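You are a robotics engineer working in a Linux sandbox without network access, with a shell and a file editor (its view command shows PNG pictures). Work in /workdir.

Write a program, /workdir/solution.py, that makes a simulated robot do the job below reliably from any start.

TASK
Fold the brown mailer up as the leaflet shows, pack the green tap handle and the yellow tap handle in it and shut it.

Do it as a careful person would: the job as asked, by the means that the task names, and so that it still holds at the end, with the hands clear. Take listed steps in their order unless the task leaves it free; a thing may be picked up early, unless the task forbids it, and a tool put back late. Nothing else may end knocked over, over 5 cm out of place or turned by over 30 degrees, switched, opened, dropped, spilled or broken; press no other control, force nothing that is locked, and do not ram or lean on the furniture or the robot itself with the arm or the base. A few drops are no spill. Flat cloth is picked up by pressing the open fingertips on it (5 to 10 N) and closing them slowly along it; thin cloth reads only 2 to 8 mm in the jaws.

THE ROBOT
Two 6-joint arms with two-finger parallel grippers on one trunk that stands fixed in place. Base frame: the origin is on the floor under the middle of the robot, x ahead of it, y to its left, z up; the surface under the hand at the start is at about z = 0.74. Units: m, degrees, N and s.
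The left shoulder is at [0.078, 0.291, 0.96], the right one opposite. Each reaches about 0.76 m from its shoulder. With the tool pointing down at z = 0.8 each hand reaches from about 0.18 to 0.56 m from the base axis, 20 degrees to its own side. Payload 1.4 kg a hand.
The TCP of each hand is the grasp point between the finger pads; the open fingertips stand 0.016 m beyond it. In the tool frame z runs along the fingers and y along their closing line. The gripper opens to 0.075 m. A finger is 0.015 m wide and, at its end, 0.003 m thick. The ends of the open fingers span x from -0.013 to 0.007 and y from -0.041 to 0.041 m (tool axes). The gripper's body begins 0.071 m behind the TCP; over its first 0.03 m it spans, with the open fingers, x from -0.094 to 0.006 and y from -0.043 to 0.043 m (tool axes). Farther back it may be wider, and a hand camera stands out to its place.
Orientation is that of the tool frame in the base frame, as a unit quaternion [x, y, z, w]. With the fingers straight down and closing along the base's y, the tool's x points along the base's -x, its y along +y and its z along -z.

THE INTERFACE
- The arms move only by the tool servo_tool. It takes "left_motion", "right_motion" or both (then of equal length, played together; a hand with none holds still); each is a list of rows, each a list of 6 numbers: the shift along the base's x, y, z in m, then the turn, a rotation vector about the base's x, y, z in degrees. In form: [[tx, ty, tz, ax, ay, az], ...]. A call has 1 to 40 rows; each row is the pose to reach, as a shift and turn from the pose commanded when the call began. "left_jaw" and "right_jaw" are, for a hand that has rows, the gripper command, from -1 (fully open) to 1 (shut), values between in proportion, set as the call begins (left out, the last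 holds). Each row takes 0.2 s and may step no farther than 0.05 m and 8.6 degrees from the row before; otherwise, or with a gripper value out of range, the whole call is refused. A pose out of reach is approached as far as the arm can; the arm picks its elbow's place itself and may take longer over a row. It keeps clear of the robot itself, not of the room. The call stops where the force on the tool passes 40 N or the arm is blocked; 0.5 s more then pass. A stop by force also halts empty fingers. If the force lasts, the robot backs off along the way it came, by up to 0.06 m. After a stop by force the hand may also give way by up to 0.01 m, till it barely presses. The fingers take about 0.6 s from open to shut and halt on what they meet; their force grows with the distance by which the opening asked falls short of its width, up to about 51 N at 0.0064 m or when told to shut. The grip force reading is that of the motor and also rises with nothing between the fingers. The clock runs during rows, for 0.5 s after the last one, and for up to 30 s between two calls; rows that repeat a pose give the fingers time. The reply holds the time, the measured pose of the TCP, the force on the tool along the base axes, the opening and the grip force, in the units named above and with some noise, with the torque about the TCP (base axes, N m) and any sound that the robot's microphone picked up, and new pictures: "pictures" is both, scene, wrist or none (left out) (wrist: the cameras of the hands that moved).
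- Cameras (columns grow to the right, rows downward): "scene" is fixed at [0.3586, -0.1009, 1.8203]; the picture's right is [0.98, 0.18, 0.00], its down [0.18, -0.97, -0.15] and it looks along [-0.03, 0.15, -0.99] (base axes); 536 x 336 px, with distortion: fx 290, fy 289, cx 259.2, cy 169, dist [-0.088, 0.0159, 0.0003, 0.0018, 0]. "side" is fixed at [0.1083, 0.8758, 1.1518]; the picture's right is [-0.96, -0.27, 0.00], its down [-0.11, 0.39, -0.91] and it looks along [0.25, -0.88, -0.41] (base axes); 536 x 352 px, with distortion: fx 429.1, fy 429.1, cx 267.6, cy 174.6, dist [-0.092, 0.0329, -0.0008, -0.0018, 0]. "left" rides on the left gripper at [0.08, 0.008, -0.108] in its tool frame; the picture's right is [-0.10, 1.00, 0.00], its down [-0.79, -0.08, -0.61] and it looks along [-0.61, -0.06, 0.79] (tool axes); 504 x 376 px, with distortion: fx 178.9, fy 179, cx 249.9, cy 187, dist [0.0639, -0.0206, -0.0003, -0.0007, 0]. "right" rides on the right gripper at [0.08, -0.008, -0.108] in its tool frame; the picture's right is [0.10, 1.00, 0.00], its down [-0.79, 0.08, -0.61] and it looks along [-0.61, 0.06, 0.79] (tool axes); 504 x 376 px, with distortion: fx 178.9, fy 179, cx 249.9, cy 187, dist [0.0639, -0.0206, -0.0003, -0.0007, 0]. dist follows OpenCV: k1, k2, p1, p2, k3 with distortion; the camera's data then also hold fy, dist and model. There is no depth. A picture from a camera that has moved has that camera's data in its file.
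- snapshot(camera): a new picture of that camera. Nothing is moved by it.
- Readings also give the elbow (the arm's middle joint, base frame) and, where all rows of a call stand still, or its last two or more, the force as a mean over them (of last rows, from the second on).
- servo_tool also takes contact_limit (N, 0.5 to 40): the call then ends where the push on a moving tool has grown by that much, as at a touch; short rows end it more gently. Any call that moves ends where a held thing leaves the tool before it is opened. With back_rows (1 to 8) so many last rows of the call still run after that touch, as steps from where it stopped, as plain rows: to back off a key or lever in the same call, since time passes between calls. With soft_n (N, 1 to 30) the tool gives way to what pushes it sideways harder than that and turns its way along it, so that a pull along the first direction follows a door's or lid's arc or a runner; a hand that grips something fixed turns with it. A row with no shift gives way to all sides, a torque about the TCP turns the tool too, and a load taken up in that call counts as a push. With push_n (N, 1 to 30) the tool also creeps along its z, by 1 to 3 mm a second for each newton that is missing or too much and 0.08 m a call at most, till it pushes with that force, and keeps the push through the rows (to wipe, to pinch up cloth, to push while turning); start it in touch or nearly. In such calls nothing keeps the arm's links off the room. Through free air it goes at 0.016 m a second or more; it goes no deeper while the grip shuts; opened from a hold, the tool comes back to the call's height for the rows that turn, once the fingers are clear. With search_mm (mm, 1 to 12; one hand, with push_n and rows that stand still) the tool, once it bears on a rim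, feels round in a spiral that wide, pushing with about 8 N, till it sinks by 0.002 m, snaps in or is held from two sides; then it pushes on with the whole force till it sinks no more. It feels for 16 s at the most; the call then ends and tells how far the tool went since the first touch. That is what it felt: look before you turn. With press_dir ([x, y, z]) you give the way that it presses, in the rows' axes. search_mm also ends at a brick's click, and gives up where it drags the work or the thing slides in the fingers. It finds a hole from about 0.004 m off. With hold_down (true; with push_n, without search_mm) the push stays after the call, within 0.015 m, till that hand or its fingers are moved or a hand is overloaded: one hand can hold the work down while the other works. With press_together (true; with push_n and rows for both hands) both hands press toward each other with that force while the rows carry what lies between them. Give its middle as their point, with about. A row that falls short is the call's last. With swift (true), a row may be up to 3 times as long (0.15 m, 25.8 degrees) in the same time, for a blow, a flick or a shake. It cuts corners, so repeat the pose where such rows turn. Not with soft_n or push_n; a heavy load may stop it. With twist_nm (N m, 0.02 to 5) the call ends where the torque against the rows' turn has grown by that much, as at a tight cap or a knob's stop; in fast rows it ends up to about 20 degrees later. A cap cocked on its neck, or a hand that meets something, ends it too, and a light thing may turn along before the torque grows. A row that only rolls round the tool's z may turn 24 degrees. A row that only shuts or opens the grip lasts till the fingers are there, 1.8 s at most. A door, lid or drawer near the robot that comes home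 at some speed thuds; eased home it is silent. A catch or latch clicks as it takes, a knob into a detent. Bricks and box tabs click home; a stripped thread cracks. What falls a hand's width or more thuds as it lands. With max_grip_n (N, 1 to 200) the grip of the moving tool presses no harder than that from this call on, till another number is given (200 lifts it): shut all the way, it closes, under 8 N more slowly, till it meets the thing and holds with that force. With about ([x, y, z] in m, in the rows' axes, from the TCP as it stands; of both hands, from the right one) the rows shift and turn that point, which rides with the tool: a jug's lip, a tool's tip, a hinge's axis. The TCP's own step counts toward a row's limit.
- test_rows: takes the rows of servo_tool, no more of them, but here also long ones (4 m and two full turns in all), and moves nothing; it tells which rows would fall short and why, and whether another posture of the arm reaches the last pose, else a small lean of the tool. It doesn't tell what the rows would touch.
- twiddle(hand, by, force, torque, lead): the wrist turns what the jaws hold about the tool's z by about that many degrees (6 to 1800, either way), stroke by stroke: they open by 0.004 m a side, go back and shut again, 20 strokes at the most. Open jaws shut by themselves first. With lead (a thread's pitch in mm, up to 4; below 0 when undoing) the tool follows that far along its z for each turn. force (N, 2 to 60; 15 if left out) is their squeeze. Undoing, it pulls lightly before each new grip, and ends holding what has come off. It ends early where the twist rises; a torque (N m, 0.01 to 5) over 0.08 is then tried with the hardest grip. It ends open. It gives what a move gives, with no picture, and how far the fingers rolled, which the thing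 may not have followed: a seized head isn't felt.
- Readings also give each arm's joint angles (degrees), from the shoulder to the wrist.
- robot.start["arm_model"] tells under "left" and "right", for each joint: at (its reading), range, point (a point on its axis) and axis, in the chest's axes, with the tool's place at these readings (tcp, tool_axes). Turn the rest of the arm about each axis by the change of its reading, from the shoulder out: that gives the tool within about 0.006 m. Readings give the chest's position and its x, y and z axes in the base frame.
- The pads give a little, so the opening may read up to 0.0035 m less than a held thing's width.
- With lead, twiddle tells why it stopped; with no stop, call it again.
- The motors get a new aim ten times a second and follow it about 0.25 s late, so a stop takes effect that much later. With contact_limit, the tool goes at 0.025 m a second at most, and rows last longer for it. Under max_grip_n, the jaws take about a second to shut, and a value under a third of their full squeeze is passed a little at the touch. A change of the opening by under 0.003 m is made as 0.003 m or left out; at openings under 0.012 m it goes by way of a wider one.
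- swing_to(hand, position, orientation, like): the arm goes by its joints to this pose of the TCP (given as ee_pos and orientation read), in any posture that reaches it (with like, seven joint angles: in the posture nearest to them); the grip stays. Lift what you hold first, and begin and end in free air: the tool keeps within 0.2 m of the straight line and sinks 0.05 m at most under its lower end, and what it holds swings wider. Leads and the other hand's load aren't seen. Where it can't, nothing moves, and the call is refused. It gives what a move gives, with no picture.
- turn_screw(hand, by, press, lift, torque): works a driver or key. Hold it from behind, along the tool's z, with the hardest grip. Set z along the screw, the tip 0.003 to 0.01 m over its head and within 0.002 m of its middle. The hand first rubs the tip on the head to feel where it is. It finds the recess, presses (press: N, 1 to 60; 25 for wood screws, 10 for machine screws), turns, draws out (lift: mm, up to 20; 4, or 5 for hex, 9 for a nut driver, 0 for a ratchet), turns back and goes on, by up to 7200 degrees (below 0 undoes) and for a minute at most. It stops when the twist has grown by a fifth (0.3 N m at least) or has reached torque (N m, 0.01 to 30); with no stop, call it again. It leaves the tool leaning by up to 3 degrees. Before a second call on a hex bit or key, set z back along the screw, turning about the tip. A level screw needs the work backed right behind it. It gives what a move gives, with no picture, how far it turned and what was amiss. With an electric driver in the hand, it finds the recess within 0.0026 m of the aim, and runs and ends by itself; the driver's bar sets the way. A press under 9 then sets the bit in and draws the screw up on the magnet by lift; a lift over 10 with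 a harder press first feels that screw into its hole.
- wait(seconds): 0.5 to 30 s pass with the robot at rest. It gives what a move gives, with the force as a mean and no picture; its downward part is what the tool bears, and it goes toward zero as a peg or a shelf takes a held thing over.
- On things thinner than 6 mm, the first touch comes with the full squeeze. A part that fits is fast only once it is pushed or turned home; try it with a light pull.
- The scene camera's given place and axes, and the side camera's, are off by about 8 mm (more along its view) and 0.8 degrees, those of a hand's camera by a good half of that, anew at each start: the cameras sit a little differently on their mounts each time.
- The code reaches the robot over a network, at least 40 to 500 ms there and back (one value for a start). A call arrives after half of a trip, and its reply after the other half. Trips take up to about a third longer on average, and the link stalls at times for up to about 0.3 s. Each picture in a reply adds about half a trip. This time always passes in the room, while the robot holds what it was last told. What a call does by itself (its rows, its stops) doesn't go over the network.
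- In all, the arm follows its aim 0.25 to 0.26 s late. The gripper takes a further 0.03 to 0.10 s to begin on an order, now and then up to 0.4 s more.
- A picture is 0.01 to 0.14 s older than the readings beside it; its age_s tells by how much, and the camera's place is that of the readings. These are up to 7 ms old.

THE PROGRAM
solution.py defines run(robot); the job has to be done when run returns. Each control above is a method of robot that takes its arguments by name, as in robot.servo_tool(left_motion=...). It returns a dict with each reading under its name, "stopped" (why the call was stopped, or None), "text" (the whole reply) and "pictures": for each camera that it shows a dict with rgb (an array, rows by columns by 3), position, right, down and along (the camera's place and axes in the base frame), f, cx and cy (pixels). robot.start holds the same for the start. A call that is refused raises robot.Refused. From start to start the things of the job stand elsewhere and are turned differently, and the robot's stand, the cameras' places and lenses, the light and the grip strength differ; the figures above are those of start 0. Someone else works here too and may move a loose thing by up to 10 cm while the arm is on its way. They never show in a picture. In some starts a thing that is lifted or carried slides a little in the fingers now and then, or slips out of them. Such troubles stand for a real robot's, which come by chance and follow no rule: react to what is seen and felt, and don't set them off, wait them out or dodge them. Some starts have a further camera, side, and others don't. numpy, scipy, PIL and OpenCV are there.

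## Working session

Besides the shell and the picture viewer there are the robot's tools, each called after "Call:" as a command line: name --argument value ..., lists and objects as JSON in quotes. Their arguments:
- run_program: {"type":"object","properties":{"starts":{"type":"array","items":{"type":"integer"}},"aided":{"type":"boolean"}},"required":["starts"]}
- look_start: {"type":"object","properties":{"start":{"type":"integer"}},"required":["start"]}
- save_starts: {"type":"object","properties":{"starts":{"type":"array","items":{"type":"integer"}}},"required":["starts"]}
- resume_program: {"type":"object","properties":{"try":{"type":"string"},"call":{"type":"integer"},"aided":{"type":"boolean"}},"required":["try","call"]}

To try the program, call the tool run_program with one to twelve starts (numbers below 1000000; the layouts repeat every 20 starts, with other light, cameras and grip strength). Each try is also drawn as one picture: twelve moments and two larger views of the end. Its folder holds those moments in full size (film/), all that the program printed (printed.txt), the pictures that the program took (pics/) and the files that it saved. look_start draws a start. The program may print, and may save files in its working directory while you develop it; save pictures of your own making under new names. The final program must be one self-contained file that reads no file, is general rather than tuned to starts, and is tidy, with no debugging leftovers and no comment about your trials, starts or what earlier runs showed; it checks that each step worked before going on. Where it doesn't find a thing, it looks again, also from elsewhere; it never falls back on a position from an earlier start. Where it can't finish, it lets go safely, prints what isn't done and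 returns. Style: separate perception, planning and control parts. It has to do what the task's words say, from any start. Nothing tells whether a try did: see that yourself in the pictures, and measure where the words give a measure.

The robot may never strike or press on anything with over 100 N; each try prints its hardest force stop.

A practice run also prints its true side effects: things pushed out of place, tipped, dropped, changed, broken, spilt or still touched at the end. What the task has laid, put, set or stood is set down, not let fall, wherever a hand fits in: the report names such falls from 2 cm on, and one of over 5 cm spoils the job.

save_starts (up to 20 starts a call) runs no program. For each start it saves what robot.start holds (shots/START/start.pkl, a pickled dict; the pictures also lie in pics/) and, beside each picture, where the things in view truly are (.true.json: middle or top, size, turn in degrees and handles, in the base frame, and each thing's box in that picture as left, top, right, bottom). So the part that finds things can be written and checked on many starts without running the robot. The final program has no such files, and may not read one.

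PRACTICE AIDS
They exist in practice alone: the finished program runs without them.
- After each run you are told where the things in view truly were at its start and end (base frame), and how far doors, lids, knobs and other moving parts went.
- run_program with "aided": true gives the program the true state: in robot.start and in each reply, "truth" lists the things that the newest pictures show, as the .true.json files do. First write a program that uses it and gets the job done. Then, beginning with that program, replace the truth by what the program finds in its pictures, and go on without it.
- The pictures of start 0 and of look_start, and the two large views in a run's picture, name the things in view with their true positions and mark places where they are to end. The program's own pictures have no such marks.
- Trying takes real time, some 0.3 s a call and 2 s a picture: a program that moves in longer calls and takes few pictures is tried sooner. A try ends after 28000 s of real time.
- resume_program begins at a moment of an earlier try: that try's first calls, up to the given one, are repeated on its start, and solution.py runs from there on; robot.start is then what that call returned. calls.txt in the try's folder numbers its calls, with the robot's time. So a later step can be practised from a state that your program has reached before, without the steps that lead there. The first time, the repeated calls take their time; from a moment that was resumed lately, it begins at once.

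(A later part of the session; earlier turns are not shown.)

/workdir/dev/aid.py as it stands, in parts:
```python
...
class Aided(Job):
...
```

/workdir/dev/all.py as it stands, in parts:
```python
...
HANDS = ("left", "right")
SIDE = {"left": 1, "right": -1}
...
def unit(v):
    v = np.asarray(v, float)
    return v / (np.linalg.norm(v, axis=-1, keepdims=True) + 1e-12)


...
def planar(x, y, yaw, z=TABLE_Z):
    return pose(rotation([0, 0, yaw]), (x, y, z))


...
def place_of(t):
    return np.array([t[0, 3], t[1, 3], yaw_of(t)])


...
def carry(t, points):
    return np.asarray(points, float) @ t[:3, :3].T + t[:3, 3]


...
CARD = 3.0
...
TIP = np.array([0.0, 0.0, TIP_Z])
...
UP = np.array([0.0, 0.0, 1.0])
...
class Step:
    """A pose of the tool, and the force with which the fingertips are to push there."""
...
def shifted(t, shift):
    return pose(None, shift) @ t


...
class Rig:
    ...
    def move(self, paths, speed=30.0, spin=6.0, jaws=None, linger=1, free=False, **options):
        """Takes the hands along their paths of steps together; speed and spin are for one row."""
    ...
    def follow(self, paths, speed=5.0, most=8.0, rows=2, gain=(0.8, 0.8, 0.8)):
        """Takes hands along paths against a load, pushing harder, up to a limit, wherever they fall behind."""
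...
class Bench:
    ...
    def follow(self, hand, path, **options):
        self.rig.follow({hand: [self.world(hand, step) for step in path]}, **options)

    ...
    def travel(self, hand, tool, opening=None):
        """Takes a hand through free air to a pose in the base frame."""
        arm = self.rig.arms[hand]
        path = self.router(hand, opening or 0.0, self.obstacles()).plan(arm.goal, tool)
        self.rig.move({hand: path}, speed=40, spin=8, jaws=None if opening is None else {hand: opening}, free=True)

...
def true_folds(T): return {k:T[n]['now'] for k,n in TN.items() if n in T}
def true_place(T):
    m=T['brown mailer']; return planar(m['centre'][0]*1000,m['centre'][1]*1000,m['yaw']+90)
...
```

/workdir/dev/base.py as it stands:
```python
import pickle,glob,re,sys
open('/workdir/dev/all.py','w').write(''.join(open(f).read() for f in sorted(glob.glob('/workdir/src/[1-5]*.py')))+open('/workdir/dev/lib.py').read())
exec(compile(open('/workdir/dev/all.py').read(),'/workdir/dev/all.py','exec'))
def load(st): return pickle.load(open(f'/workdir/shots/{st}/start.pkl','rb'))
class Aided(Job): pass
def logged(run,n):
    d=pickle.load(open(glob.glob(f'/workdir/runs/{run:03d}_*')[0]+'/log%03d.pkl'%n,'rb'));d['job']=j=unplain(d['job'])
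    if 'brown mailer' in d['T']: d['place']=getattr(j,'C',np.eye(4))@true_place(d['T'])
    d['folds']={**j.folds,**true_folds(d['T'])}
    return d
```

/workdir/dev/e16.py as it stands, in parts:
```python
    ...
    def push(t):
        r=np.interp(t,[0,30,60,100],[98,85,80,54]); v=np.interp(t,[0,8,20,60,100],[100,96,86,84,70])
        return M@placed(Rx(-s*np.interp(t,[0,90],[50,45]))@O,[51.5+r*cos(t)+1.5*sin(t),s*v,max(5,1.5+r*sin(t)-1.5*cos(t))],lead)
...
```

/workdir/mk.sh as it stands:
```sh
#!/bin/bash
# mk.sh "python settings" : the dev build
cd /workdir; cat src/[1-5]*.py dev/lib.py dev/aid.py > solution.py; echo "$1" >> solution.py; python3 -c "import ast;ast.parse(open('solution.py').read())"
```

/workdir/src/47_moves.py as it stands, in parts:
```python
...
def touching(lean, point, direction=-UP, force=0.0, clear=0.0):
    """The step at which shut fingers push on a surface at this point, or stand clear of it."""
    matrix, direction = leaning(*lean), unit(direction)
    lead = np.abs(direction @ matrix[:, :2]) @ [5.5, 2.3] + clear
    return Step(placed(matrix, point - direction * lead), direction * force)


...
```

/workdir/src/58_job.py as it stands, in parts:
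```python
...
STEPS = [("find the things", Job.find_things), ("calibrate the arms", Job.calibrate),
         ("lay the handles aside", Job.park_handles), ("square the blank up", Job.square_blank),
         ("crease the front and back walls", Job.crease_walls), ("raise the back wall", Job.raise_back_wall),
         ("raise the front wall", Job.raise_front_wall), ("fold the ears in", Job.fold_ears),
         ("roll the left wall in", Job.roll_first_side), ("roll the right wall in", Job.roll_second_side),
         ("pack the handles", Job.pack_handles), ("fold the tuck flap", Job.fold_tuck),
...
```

View /workdir/runs/074_start3/film.png

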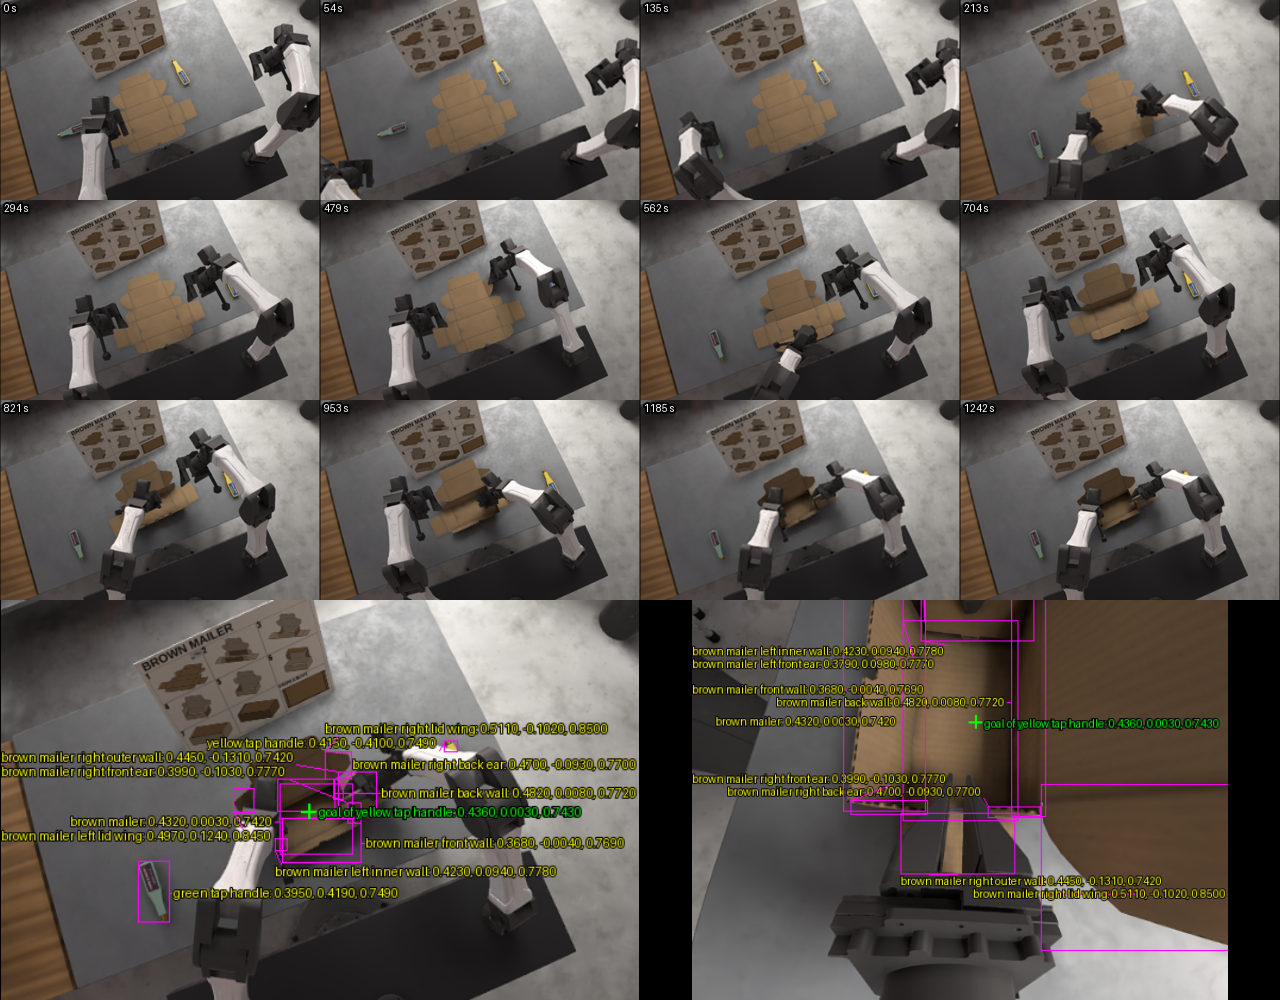

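```bash
cd /workdir; cat > dev/x1.py <<'E'
def trial(s,lean,force,shift,opening=0):
    spy=s.rig.robot
    P={h:carry(s.place,(8,150*SIDE[h],CARD)) for h in HANDS}
    def st(h,d,f,push=(0,0,0)): return Step(touching((lean[0]*SIDE[h],lean[1],lean[2]*SIDE[h]),P[h]+d).pose,np.array(push)-f*UP)
    for h in HANDS: s.travel(h,shifted(st(h,0*UP,0).pose,40*UP),opening)
    s.rig.move({h:[st(h,9*UP,0)] for h in HANDS},free=True)
    s.rig.move({h:[st(h,0*UP,0),st(h,0*UP,force)] for h in HANDS},speed=3)
    a={h:carry(s.rig.arms[h].pose,TIP) for h in HANDS}
    spy.snapshot(camera='left');p0=place_of(true_place(spy.T))
    d=np.array(shift,float);u=unit(d)*force*0.3
    s.rig.follow({h:[st(h,d*k/4,force,u) for k in range(1,5)]+[st(h,d,force,u)]*3 for h in HANDS},speed=15,most=6,rows=3,gain=(.8,.8,0))
    b={h:carry(s.rig.arms[h].pose,TIP) for h in HANDS};pu={h:s.rig.arms[h].push.round(1) for h in HANDS}
    spy.snapshot(camera='left');T=true_place(spy.T);p1=place_of(T)
    print(lean,force,opening,'card',(p1-p0).round(1),*[f'{h[0]} {(b[h]-a[h]).round(1)} z{b[h][2]-740:.1f} {pu[h]}' for h in HANDS])
    s.rig.move({h:[st(h,d,force),st(h,d,0),st(h,d+40*UP,0)] for h in HANDS},speed=15)
    s.place=s.C@T
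def exp(s):
    s.place=s.C@planar(278,8,26)
    w=1
    for lean,force,opening in(((20,0,70),9,0),((0,0,70),9,0),((20,0,70),3,0),((0,0,90),3,0),((0,0,0),4,0),((0,0,90),4,40),((40,0,90),4,0),((40,0,0),4,0),((30,0,-90),4,0),((0,0,90),18,0)):
        try: trial(s,lean,force,(30*w,0,0),opening);w=-w
        except Trouble as e: print(lean,e)
Aided.exp=exp
STEPS[3]=('exp',exp)
E
./mk.sh "RESUME=('074_start7',3);UNTIL=4
$(cat dev/x1.py)"
```

```text
(no output)
```

Call:
resume_program --try "074_start7" --call 89 --aided true

```text
start 7: the program ran to its end; ended at 316 s after 93 calls; force stops 0; side effects: none; picture: runs/075_start7/film.png
truly, at the start (base frame, m): brown mailer middle [0.278, 0.008, 0.741], turned -64.0 degrees; green tap handle middle [0.486, 0.276, 0.749], turned -171.0 degrees; brown mailer inside top [0.282, 0.01, 0.743], turned -64.0 degrees; yellow tap handle middle [0.276, -0.399, 0.749], turned 7.0 degrees; brown mailer right inner wall middle [0.365, -0.173, 0.741], turned to -0.0 degrees (shut 90.0, open 0.0); brown mailer right wall top middle [0.351, -0.143, 0.741], turned to -0.0 degrees (shut 90.0, open 0.0); brown mailer right outer wall middle [0.336, -0.113, 0.741], turned to -0.0 degrees (shut 90.0, open 0.0); brown mailer right front ear middle [0.259, -0.137, 0.741], turned to -0.0 degrees (shut 90.0, open 0.0); brown mailer right back ear middle [0.404, -0.068, 0.741], turned to 0.0 degrees (shut 90.0, open 0.0); brown mailer right lid wing middle [0.474, -0.025, 0.741], turned to 0.0 degrees (shut 90.0, open 0.0); brown mailer front wall middle [0.205, -0.028, 0.741], turned to 0.0 degrees (shut 90.0, open 0.0); brown mailer back wall middle [0.352, 0.043, 0.741], turned to -0.0 degrees (shut 90.0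, open 0.0); brown mailer lid middle [0.425, 0.078, 0.741], turned to -0.0 degrees (shut 90.0, open 0.0); brown mailer left inner wall middle [0.191, 0.189, 0.741], turned to -0.0 degrees (shut 90.0, open 0.0); brown mailer left lid wing middle [0.375, 0.181, 0.741], turned to 0.0 degrees (shut 90.0, open 0.0); brown mailer tuck flap middle [0.494, 0.111, 0.741], turned to -0.0 degrees (shut 90.0, open 0.0)
truly, at the end (base frame, m): brown mailer middle [0.302, -0.005, 0.742], turned -66.0 degrees; green tap handle middle [0.395, 0.415, 0.749], turned -180.0 degrees; brown mailer inside top [0.306, -0.003, 0.743], turned -66.0 degrees; yellow tap handle middle [0.4, -0.412, 0.749], turned 1.0 degrees; brown mailer left outer wall middle [0.247, 0.117, 0.742], turned to 0.0 degrees (shut 90.0, open 0.0); brown mailer right wall top middle [0.371, -0.158, 0.742], turned to 0.8 degrees (shut 90.0, open 0.0); brown mailer left wall top middle [0.233, 0.148, 0.742], turned to 0.6 degrees (shut 90.0, open 0.0); brown mailer right outer wall middle [0.357, -0.127, 0.742], turned to -0.0 degrees (shut 90.0, open 0.0); brown mailer right inner wall middle [0.384, -0.188, 0.742], turned to -0.0 degrees (shut 90.0, open 0.0); brown mailer right back ear middle [0.426, -0.084, 0.742], turned to 0.1 degrees (shut 90.0, open 0.0); brown mailer left inner wall middle [0.22, 0.178, 0.742], turned to -0.0 degrees (shut 90.0, open 0.0); brown mailer left back ear middle [0.325, 0.14, 0.742], turned to 0.1 degrees (shut 90.0, open 0.0); brown mailer left front ear middle [0.178, 0.074, 0.742], turned to 0.0 degrees (shut 90.0, open 0.0); brown mailer right front ear middle [0.279, -0.15, 0.742], turned to 0.0 degrees (shut 90.0, open 0.0); brown mailer right lid wing middle [0.497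, -0.043, 0.742], turned to 0.0 degrees (shut 90.0, open 0.0); brown mailer left lid wing middle [0.403, 0.166, 0.742], turned to 0.0 degrees (shut 90.0, open 0.0)
truly, parts that move: brown mailer right inner wall turns from 90 (shut) to 0 (open) degrees: -0 at the start, -0 to -0 on the way, -0 at the end; brown mailer right wall top turns from 90 (shut) to 0 (open) degrees: -0 at the start, -0 to 0.8 on the way, 0.8 at the end; brown mailer right outer wall turns from 90 (shut) to 0 (open) degrees: -0 at the start, -0.1 to -0 on the way, -0 at the end; brown mailer right front ear turns from 90 (shut) to 0 (open) degrees: -0 at the start, -0 to -0 on the way, 0 at the end; brown mailer right back ear turns from 90 (shut) to 0 (open) degrees: 0 at the start, 0 to 0.1 on the way, 0.1 at the end; brown mailer right lid wing turns from 90 (shut) to 0 (open) degrees: 0 at the start, 0 to 0 on the way, 0 at the end; brown mailer front wall turns from 90 (shut) to 0 (open) degrees: 0 at the start, 0 to 0.1 on the way, 0.1 at the end; brown mailer back wall turns from 90 (shut) to 0 (open) degrees: -0 at the start, -0 to -0 on the way, 0 at the end
== 3 exp call 89 t 0
(20, 0, 70) 9 0 card [27. -4.  3.] l [31.2 -4.6  0.6] z4.5 [ 2.9 -0.5 -9. ] r [42.4  1.   0.4] z2.7 [ 4.3  0.5 -9. ]
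(0, 0, 70) 9 0 card [-17.   2.  -3.] l [-11.1   4.4   0.3] z2.7 [-8.3 -2.1 -9. ] r [-30.7  -0.8   0.1] z0.7 [-8.3  1.1 -9. ]
(20, 0, 70) 3 0 card [ 8. -3.  2.] l [36.8 -4.9  1.3] z6.0 [ 0.9 -0.4 -3. ] r [32.6  0.4  1.3] z4.2 [ 1.4  0.1 -3. ]
(0, 0, 90) 3 0 card [-11.  -1.  -2.] l [-5.7  0.3 -0. ] z2.8 [-6.5 -2.1 -3. ] r [-28.   -1.4  -0.3] z1.1 [-3.   0.5 -3. ]
(0, 0, 0) 4 0 card [ 9. -5.  3.] l [-2.8  0.6 -0.3] z2.4 [-1.2 -0.4 -4. ] r [31.3 -0.7  0.7] z1.5 [ 1.8  0.4 -4. ]
(0, 0, 90) 4 40 card [-8. -1. -3.] l [-1.7  1.4  0.8] z3.5 [-6.8 -2.1 -4. ] r [-25.   -1.7   0.3] z1.4 [-3.3  1.  -4. ]
(40, 0, 90) 4 0 card [ 7. -1.  2.] l [28.7  0.7 -0.2] z6.0 [ 0.6  0.2 -4. ] r [33.3  0.7  1.4] z6.0 [ 1.8  0.5 -4. ]
  REACH ["left hand out of reach, approached as far as the arm can: row 2 (row 2: the arm would meet the robot's body; short by 0.011 m and 1.0 degrees)"]
(40, 0, 0) a move ended early: out of reach
(30, 0, -90) 4 0 card [-8.  0. -2.] l [-1.4  3.5 -0.5] z4.3 [-6.6  2.6 -4. ] r [-25.   -2.1  -1.4] z1.9 [-6.6 -2.6 -4. ]
(0, 0, 90) 18 0 card [16.  0. -2.] l [25.   2.  -0.1] z2.1 [  9.    1.9 -18. ] r [15.8 -3.6  0.5] z-0.1 [ 10.5  -0.2 -18. ]
END t 316.2
```

```bash
cd /workdir; ./mk.sh "RESUME=('074_start3',8);UNTIL=9;TRACE=('press_ears','roll_side')"
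```

```text
(no output)
```

Call:
resume_program --try "074_start3" --call 444 --aided true

```text
start 3: the program ran to its end; ended at 1097 s after 23 calls; force stops 0; side effects: handle box is still touched; picture: runs/076_start3/film.png
truly, at the start (base frame, m): brown mailer middle [0.368, 0.042, 0.741], turned -90.0 degrees; green tap handle middle [0.475, 0.423, 0.749], turned -91.0 degrees; brown mailer inside top [0.372, 0.042, 0.743], turned -90.0 degrees; yellow tap handle middle [0.566, -0.192, 0.749], turned -173.0 degrees; brown mailer left wall top middle [0.368, 0.21, 0.741], turned to -0.0 degrees (shut 90.0, open 0.0); brown mailer left outer wall middle [0.368, 0.176, 0.741], turned to -0.0 degrees (shut 90.0, open 0.0); brown mailer left inner wall middle [0.368, 0.243, 0.741], turned to -0.0 degrees (shut 90.0, open 0.0); brown mailer left front ear middle [0.287, 0.165, 0.741], turned to -0.0 degrees (shut 90.0, open 0.0); brown mailer left back ear middle [0.449, 0.165, 0.741], turned to 0.0 degrees (shut 90.0, open 0.0); brown mailer front wall middle [0.286, 0.042, 0.741], turned to 0.0 degrees (shut 90.0, open 0.0); brown mailer back wall middle [0.45, 0.042, 0.741], turned to -0.0 degrees (shut 90.0, open 0.0); brown mailer left lid wing middle [0.53, 0.157, 0.741], turned to 0.0 degrees (shut 90.0, open 0.0); brown mailer lid middle [0.531, 0.043, 0.741], turned to -0.0 degrees (shut 90.0, open 0.0); brown mailer right front ear middle [0.288, -0.08, 0.741], turned to -0.0 degrees (shut 90.0, open 0.0); brown mailer right outer wall middle [0.368, -0.092, 0.741], turned to -0.0 degrees (shut 90.0, open 0.0); brown mailer right inner wall middle [0.368, -0.158, 0.741], turned to -0.0 degrees (shut 90.0, open 0.0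)
truly, at the end (base frame, m): brown mailer middle [0.431, 0.002, 0.741], turned -86.0 degrees; green tap handle middle [0.395, 0.419, 0.749], turned 2.0 degrees; brown mailer inside top [0.435, 0.002, 0.743], turned -86.0 degrees; yellow tap handle middle [0.415, -0.41, 0.749], turned -178.0 degrees; brown mailer left inner wall middle [0.416, 0.202, 0.742], turned to 0.0 degrees (shut 90.0, open 0.0); brown mailer right front ear middle [0.397, -0.102, 0.777], turned to 85.5 degrees (shut 90.0, open 0.0); brown mailer left wall top middle [0.419, 0.169, 0.742], turned to -0.0 degrees (shut 90.0, open 0.0); brown mailer right back ear middle [0.482, -0.096, 0.777], turned to 86.3 degrees (shut 90.0, open 0.0); brown mailer right outer wall middle [0.441, -0.132, 0.742], turned to 0.3 degrees (shut 90.0, open 0.0); brown mailer left outer wall middle [0.421, 0.136, 0.741], turned to 0.0 degrees (shut 90.0, open 0.0); brown mailer front wall middle [0.369, -0.003, 0.77], turned to 68.5 degrees (shut 90.0, open 0.0); brown mailer back wall middle [0.496, 0.007, 0.769], turned to 64.5 degrees (shut 90.0, open 0.0); brown mailer right wall top middle [0.443, -0.165, 0.742], turned to 0.5 degrees (shut 90.0, open 0.0); brown mailer left front ear middle [0.382, 0.1, 0.777], turned to 86.3 degrees (shut 90.0, open 0.0); brown mailer left back ear middle [0.467, 0.105, 0.777], turned to 89.2 degrees (shut 90.0, open 0.0); brown mailer right inner wall middle [0.446, -0.198, 0.742], turned to -0.1 degrees (shut 90.0, open 0.0)
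truly, parts that move: brown mailer left wall top turns from 90 (shut) to 0 (open) degrees: -0 at the start, -0 to 0.5 on the way, -0 at the end; brown mailer left outer wall turns from 90 (shut) to 0 (open) degrees: -0 at the start, -0.1 to 0.9 on the way, 0 at the end; brown mailer left inner wall turns from 90 (shut) to 0 (open) degrees: -0 at the start, -0.1 to -0 on the way, 0 at the end; brown mailer left front ear turns from 90 (shut) to 0 (open) degrees: -0 at the start, -8.9 to 158.7 on the way, 86.3 at the end; brown mailer left back ear turns from 90 (shut) to 0 (open) degrees: 0 at the start, -27.8 to 160.3 on the way, 89.2 at the end; brown mailer front wall turns from 90 (shut) to 0 (open) degrees: 0 at the start, 0 to 139.3 on the way, 68.5 at the end; brown mailer back wall turns from 90 (shut) to 0 (open) degrees: -0 at the start, -0 to 146.7 on the way, 64.5 at the end; brown mailer left lid wing turns from 90 (shut) to 0 (open) degrees: 0 at the start, -1.9 to 0.2 on the way, -1.4 at the end
== 8 roll the left wall in call 444 t 0
32 raise_side c458 [431.6, -2.1, 2.7] d[0, 0, 0] 
  pinch a side wall 0.0
TROUBLE the left fingers did not get hold of a side wall ['roll_first_side:1819', 'raise_side:1775', 'scoop:1688', 'pinch:2027', 'pinch:1532']
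```

```bash
cd /workdir/runs; for d in 074_* 075_* 076_*; do echo $d $(stat -c '%y' $d/solution.py | cut -c12-19) $(for f in $d/step*.pkl $d/film.png; do stat -c '%y' $f | cut -c12-19; done); done; head -5 074_start3/calls.txt; sed -n 444,462p 074_start3/calls.txt | cut -c1-200
```

```text
074_start0 22:25:41 22:25:47 22:26:45 22:27:32 00:00:00
074_start16 22:25:41 22:25:46 22:26:46 22:27:38 22:29:03 22:31:25 22:32:14 22:34:31 22:37:21 00:00:00
074_start3 22:25:42 22:25:49 22:26:50 22:27:42 22:29:53 22:32:27 22:33:19 22:35:36 22:38:39 00:00:00
074_start7 22:25:42 22:25:49 22:26:42 22:27:23 00:00:00
075_start7 22:59:05 00:00:00
076_start3 23:04:38 00:00:00
1 3.6 s servo_tool
2 4.1 s snapshot
3 8.0 s wait
4 11.7 s servo_tool
5 12.3 s snapshot
444 1040.4 s wait
445 1043.0 s servo_tool
446 1044.8 s servo_tool
447 1046.6 s servo_tool
448 1048.4 s servo_tool
449 1050.2 s servo_tool
450 1052.7 s servo_tool
451 1055.6 s servo_tool
452 1064.7 s servo_tool
453 1068.1 s servo_tool
454 1071.5 s servo_tool
455 1074.1 s servo_tool
456 1074.5 s snapshot
457 1075.5 s snapshot
458 1076.3 s snapshot
459 1080.4 s servo_tool
460 1082.2 s servo_tool
461 1084.0 s servo_tool
462 1085.8 s servo_toolstat: cannot statx '075_start7/step*.pkl': No such file or directory
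stat: cannot statx '076_start3/step*.pkl': No such file or directory
```

```bash
cd /workdir/dev; python3 - <<'E'
from base import *
import glob
for st,ns in(('3',(31,32,33)),('16',(28,29,30))):
  for n in ns:
    d=pickle.load(open(f'/workdir/runs/074_start{st}/log%03d.pkl'%n,'rb'))
    print(st,n,d['by'],d['changed'],{AB[k]:round(v) for k,v in true_folds(d['T']).items()})
E
grep -n "raise_side\|pinch" ../runs/074_start3/printed.txt; ls ../runs/076_start3/pics; sed -n 60,162p ../src/20_kinematics.py
```

```text
3 31 fold_ears ['left back ear', 'back'] {'B': 64, 'F': 68, 'lid': -36, 'Lbe': 89, 'Lfe': 88, 'Lw': -2, 'Rbe': 86, 'Rfe': 86, 'Ro': 0, 'Rt': 0, 'Ri': 0, 'Rw': 26}
3 32 raise_side ['left top', 'left inner'] {'B': 64, 'F': 68, 'lid': -36, 'Lbe': 89, 'Lfe': 88, 'Lw': -1, 'Rbe': 86, 'Rfe': 86, 'Ro': 0, 'Rt': 0, 'Ri': 0, 'Rw': 26}
3 33 raise_side ['left outer', 'left top'] {'B': 65, 'F': 68, 'lid': -36, 'Lt': 26, 'Li': 1, 'Lw': -1, 'Rbe': 86, 'Rfe': 86, 'Ro': 0, 'Rt': 0, 'Ri': 0, 'Rw': 26}
16 28 fold_ears ['left back ear', 'back'] {'B': 67, 'F': 68, 'lid': -38, 'Lbe': 88, 'Lfe': 87, 'Lw': 0, 'Rbe': 88, 'Rfe': 87, 'Ro': 0, 'Rt': 0, 'Ri': 0, 'Rw': 20}
16 29 raise_side ['left top', 'left inner'] {'B': 67, 'F': 68, 'lid': -38, 'Lbe': 88, 'Lfe': 87, 'Lw': 0, 'Rbe': 88, 'Rfe': 86, 'Ro': 0, 'Rt': 0, 'Ri': 0, 'Rw': 20}
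16 30 raise_side ['left outer', 'left top'] {'B': 67, 'F': 68, 'lid': -38, 'Lt': 31, 'Li': 1, 'Lw': 0, 'Rbe': 88, 'Rfe': 86, 'Ro': 0, 'Rt': 0, 'Ri': 0, 'Rw': 20}
7:  pinch the green handle 35.6
11:  pinch the yellow handle 35.4
23:  pinch a wing 2.0
44:32 raise_side c458 [431.6, -2.1, 2.7] d[0, 0, 0] 
45:  pinch a side wall 2.4
46:33 raise_side c476 [430.6, -1.1, 3.7] d[-1, 1, 1] Lt=26
511_scene.json
511_scene.png
512_left.json
512_left.png
513_right.json
513_right.png
            tool, jacobian = self.jacobian(q)
            error = weight * np.r_[target[:3, 3] - tool[:3, 3],
                                   np.radians(rotation_vector(target[:3, :3] @ tool[:3, :3].T))]
            if np.abs(error).max() < 0.01:
                return q
            a = jacobian * weight[:, None]
            step = np.degrees(np.linalg.solve(a.T @ a + np.eye(6), a.T @ error))
            q += step * min(1.0, 20.0 / np.abs(step).max())
        return None

    def reach(self, target, seed, leeway=0.0):
        """Joint angles near the seed and within the limits that give this pose, or None.
        At a limit the fingertips keep their place, and the tool may be turned by the leeway."""
        def errors(q):
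            tool = self.forward(q)
            return np.r_[5 * (carry(tool, TIP) - carry(target, TIP)), rotation_vector(target @ inverse(tool))]

        q = self.solve(target, seed)
        if q is not None and self.margin(q) > 2:
            return q
        if leeway:
            low, high = (self.limits + [2, -2]).T
            fit = least_squares(errors, np.clip(seed, low + 0.1, high - 0.1), bounds=(low, high), max_nfev=30)
            return fit.x if np.linalg.norm(fit.fun) < leeway else None

    def posture(self, target, seed, leeway=0.0):
        """Any joint angles within the limits that give this pose, or None."""
        seeds = (seed, self.rest, seed * [0, 1, 1, 0, 1, 0])
        found = (self.reach(target, start, allowed) for allowed in (0.0, leeway) for start in seeds)
        return next((q for q in found if q is not None), None)

    def margin(self, q):
        """Degrees that are left to the nearest joint limit."""
        return min((q - self.limits[:, 0]).min(), (self.limits[:, 1] - q).min())


def box_points(low, high, spacing=10.0):
    """Points on the faces of a box."""
    ticks = [np.linspace(a, b, max(2, int(round((b - a) / spacing)) + 1)) for a, b in zip(low, high)]
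    grid = np.stack(np.meshgrid(*ticks), axis=-1).reshape(-1, 3)
    return grid[((grid == low) | (grid == high)).any(axis=1)]


def finger_points(opening):
    """Points on the finger on the tool's +y side, in the tool's frame."""
    profile = np.array([(16, -4, 2.3), (0, -19, 4.9), (-10, -29, 6.8), (-30, -50, 14), (-40, -68, 18.5),
                        (-50, -94, 23), (-58, -94, 24)])
    points = []
    for z in np.r_[np.arange(16, -10, -3.0), np.arange(-10, -59, -6.0)]:
        heel, thick = (np.interp(-z, -profile[:, 0], profile[:, k]) for k in (1, 2))
        for x in np.linspace(heel, 7, int((7 - heel) / (3 if z > -10 else 7)) + 2):
            points += [(x, opening / 2 + t, z) for t in (0, thick)]
    return np.array(points)


@lru_cache
def hand_parts(opening):
    """Points on each of the gripper's parts, in the tool's frame: fingers, body, motors, camera."""
    angles, heights = lattice(np.arange(0, 360, 20), np.arange(-190, -85, 10)).T
    finger = finger_points(opening)
    return [finger, finger * [1, -1, 1], box_points((-94, -43, -88), (6, 43, -58)),
            np.c_[-44 + 30 * cos(angles), 30 * sin(angles), heights],
            box_points((-10, -12, -122), (70, 12, -106)), box_points((68, -20, -122), (94, 20, -95))]


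def hand_cloud(opening):
    return np.vstack(hand_parts(round(opening)))


def link_balls(chain, q):
    """Middles and radii of balls that cover the arm's links and wrist motors."""
    _, points, directions = chain.joints(q)
    middles = [*np.linspace(points[1], points[2], 8), *np.linspace(points[2], points[3], 10),
               points[3] + 15 * directions[3], points[3] - 15 * directions[3],
               *(points[4] + reach * directions[4] for reach in (-40, -15, 10, 32))]
    return np.array(middles), np.array([45.0] * 8 + [40.0] * 12 + [38.0] * 4)


BALL = unit(box_points((-1, -1, -1), (1, 1, 1), 0.4))


def arm_parts(chain, q, opening):
    """Points on each of an arm's parts, in the base frame."""
    middles, radii = link_balls(chain, q)
    balls = middles[:, None] + radii[:, None, None] * BALL
    return ([carry(chain.forward(q), part) for part in hand_parts(round(opening))]
            + [link.reshape(-1, 3) for link in np.split(balls, [8, 20])])


def trunk_distance(points):
    """Distance from the space that the robot keeps free before its trunk."""
    beyond = np.stack([points[:, 0] - 165.0, points[:, 2] - 915.0, np.abs(points[:, 1]) - 450.0], axis=1)
    return np.linalg.norm(np.maximum(beyond, 0), axis=1) + np.minimum(beyond.max(axis=1), 0)


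HAND_CORNERS = hand_cloud(JAW_SPAN)[ConvexHull(hand_cloud(JAW_SPAN)).vertices]


def trunk_gap(chain, q):
    middles, radii = link_balls(chain, q)
    return min(trunk_distance(carry(chain.forward(q), HAND_CORNERS)).min(), (trunk_distance(middles) - radii)[8:].min())
```

```bash
cd /workdir/dev; cat dry.py; cat scan.py
```

```text
"""usage: dry.py start [leaflet x] : runs the job kinematically and reports tight spots"""
import sys,json
from base import *
import base
G=base.__dict__
def dry(st,leaf=None,first=2,until=99,force=None):
    S=load(st);T={}
    for f in glob.glob(f'/workdir/shots/{st}/pics/*.true.json'):
        for x in json.load(open(f))['things']: T[x['name']]=x
    class Fake: start=S
    worst={}
    class Dry(Rig):
        def call(s,*a,**k): s.clicks+=1;return s.reply
        def look(s,c): return None
        def play(s,aims,options): s.aims=aims
        def grip(s,h,o,**k): s.arms[h].opening=o;s.clicks+=1
        def move(s,paths,speed=30.,spin=6.,jaws=None,**k):
            for h,o in (jaws or {}).items(): s.arms[h].opening=o
            Q={h:s.arms[h].trace(subdivide(Step(s.arms[h].target,s.arms[h].push),p,speed,spin)) for h,p in paths.items()}
            Rig.move(s,paths,speed,spin,jaws,**{**k,'free':False});g=dict(arms=99,trunk=99,low=99,joint=99,leaf=99,handle=99)
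            for h in Q:
                a=s.arms[h];other=cKDTree(np.vstack(s.arms[OTHER[h]].parts));lf=cKDTree(carry(job.leaflet,LEAFLET_POINTS))
                hd=cKDTree(np.vstack([np.zeros((1,3))]+[carry(p,HANDLE_POINTS) for p in job.handles.values() if abs(p[1,3])>150]))
                for q,aim in zip(Q[h],s.aims[h]):
                    parts=arm_parts(a.chain,q,a.opening);P=np.vstack(parts[:6]+parts[7:])
                    for n,val in dict(arms=other.query(P,distance_upper_bound=30)[0].min(),leaf=lf.query(P,distance_upper_bound=40)[0].min(),handle=hd.query(P,distance_upper_bound=30)[0].min(),
                        trunk=min(trunk_distance(P).min(),trunk_distance(np.vstack(arm_parts(a.chain,aim,a.opening)[:6]+arm_parts(a.chain,aim,a.opening)[7:])).min()),joint=a.chain.margin(aim),low=np.vstack(parts[2:6]+parts[7:])[:,2].min()-TABLE_Z).items(): g[n]=min(g[n],val)
                a.q=a.goal.copy();a.aim=s.aims[h][-1]
            fr='/'.join(f.name for f in traceback.extract_stack() if hasattr(Job,f.name) and f.name not in('go','follow','travel','__init__'))+':'+str([f.lineno for f in traceback.extract_stack() if hasattr(Job,f.name) and f.name!='__init__'][0])
            for n,lim in dict(arms=10,trunk=5,low=10,joint=7,leaf=20,handle=15).items():
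                if g[n]<lim and not(n=='handle' and 'pa' in fr): worst.setdefault(fr,{});worst[fr][n]=round(min(g[n],worst[fr].get(n,99)))
    class J(Job):
        def look(s,c): return None
        def measure(s,*a): pass
        def locate(s,c): pass
        def pinch(s,h,w,*a): s.rig.arms[h].opening=35 if 'handle' in w else 2
    job=J(Dry(Fake));job.place=true_place(T);job.leaflet=planar(leaf or LEAF[st],LEAFY[st],0)
    job.handles={c:planar(*np.array(T[c+' tap handle']['centre'][:2])*1000,T[c+' tap handle']['yaw']) for c in HANDLES}
    for h,a in job.rig.arms.items(): a.q=a.chain.posture(aside(h),a.q);a.give_in()
    if force:
        st=(st,*force);job.handles={c:berths(h)[0][1] for c,h in HANDLES.items()};job.place=planar(*force);J.slide=lambda s,x:None
        if first>5: job.folds.update({'back':72,'lid':-35,'right wing':22,'front':28})
        if first>9: job.folds.update(BOX)
    for k,(what,step) in list(enumerate(STEPS))[first:until]:
        t0=time.time()
        try: step(job)
        except Trouble as e: print(st,k,'TROUBLE',e,[f'{f.name}:{f.lineno}' for f in traceback.extract_tb(e.__traceback__)][1:]);break
        finally:
            for fr,w in worst.items(): print(st,k,fr,w)
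            worst.clear()
LEAF=[593,605,595,708,616,607,611,599,621,733,781,619,613,611,713,596,609,607,606,605]
LEAFY=[122,-20,-31,19,-9,-46,-197,76,61,-115,-54,-147,-85,-38,86,20,-165,43,139,-167]
if __name__=='__main__':
    a=sys.argv[1:]
    for st in eval(a[0]+','): dry(st,*map(eval,a[1:]))
from dry import *
from multiprocessing import Pool
import io,contextlib
def one(a):
    b=io.StringIO()
    with contextlib.redirect_stdout(b): dry(*a)
    return b.getvalue() or f'{a} ok\n'
if __name__=='__main__':
    first,until,xs=map(eval,sys.argv[1:4]);leaf=eval(sys.argv[4]) if len(sys.argv)>4 else 595
    for o in Pool(2).imap(one,[(2,leaf,first,until,(x,y,w)) for x in xs for y,w in((-10,5),(10,-5))]): print(o,end='')
```

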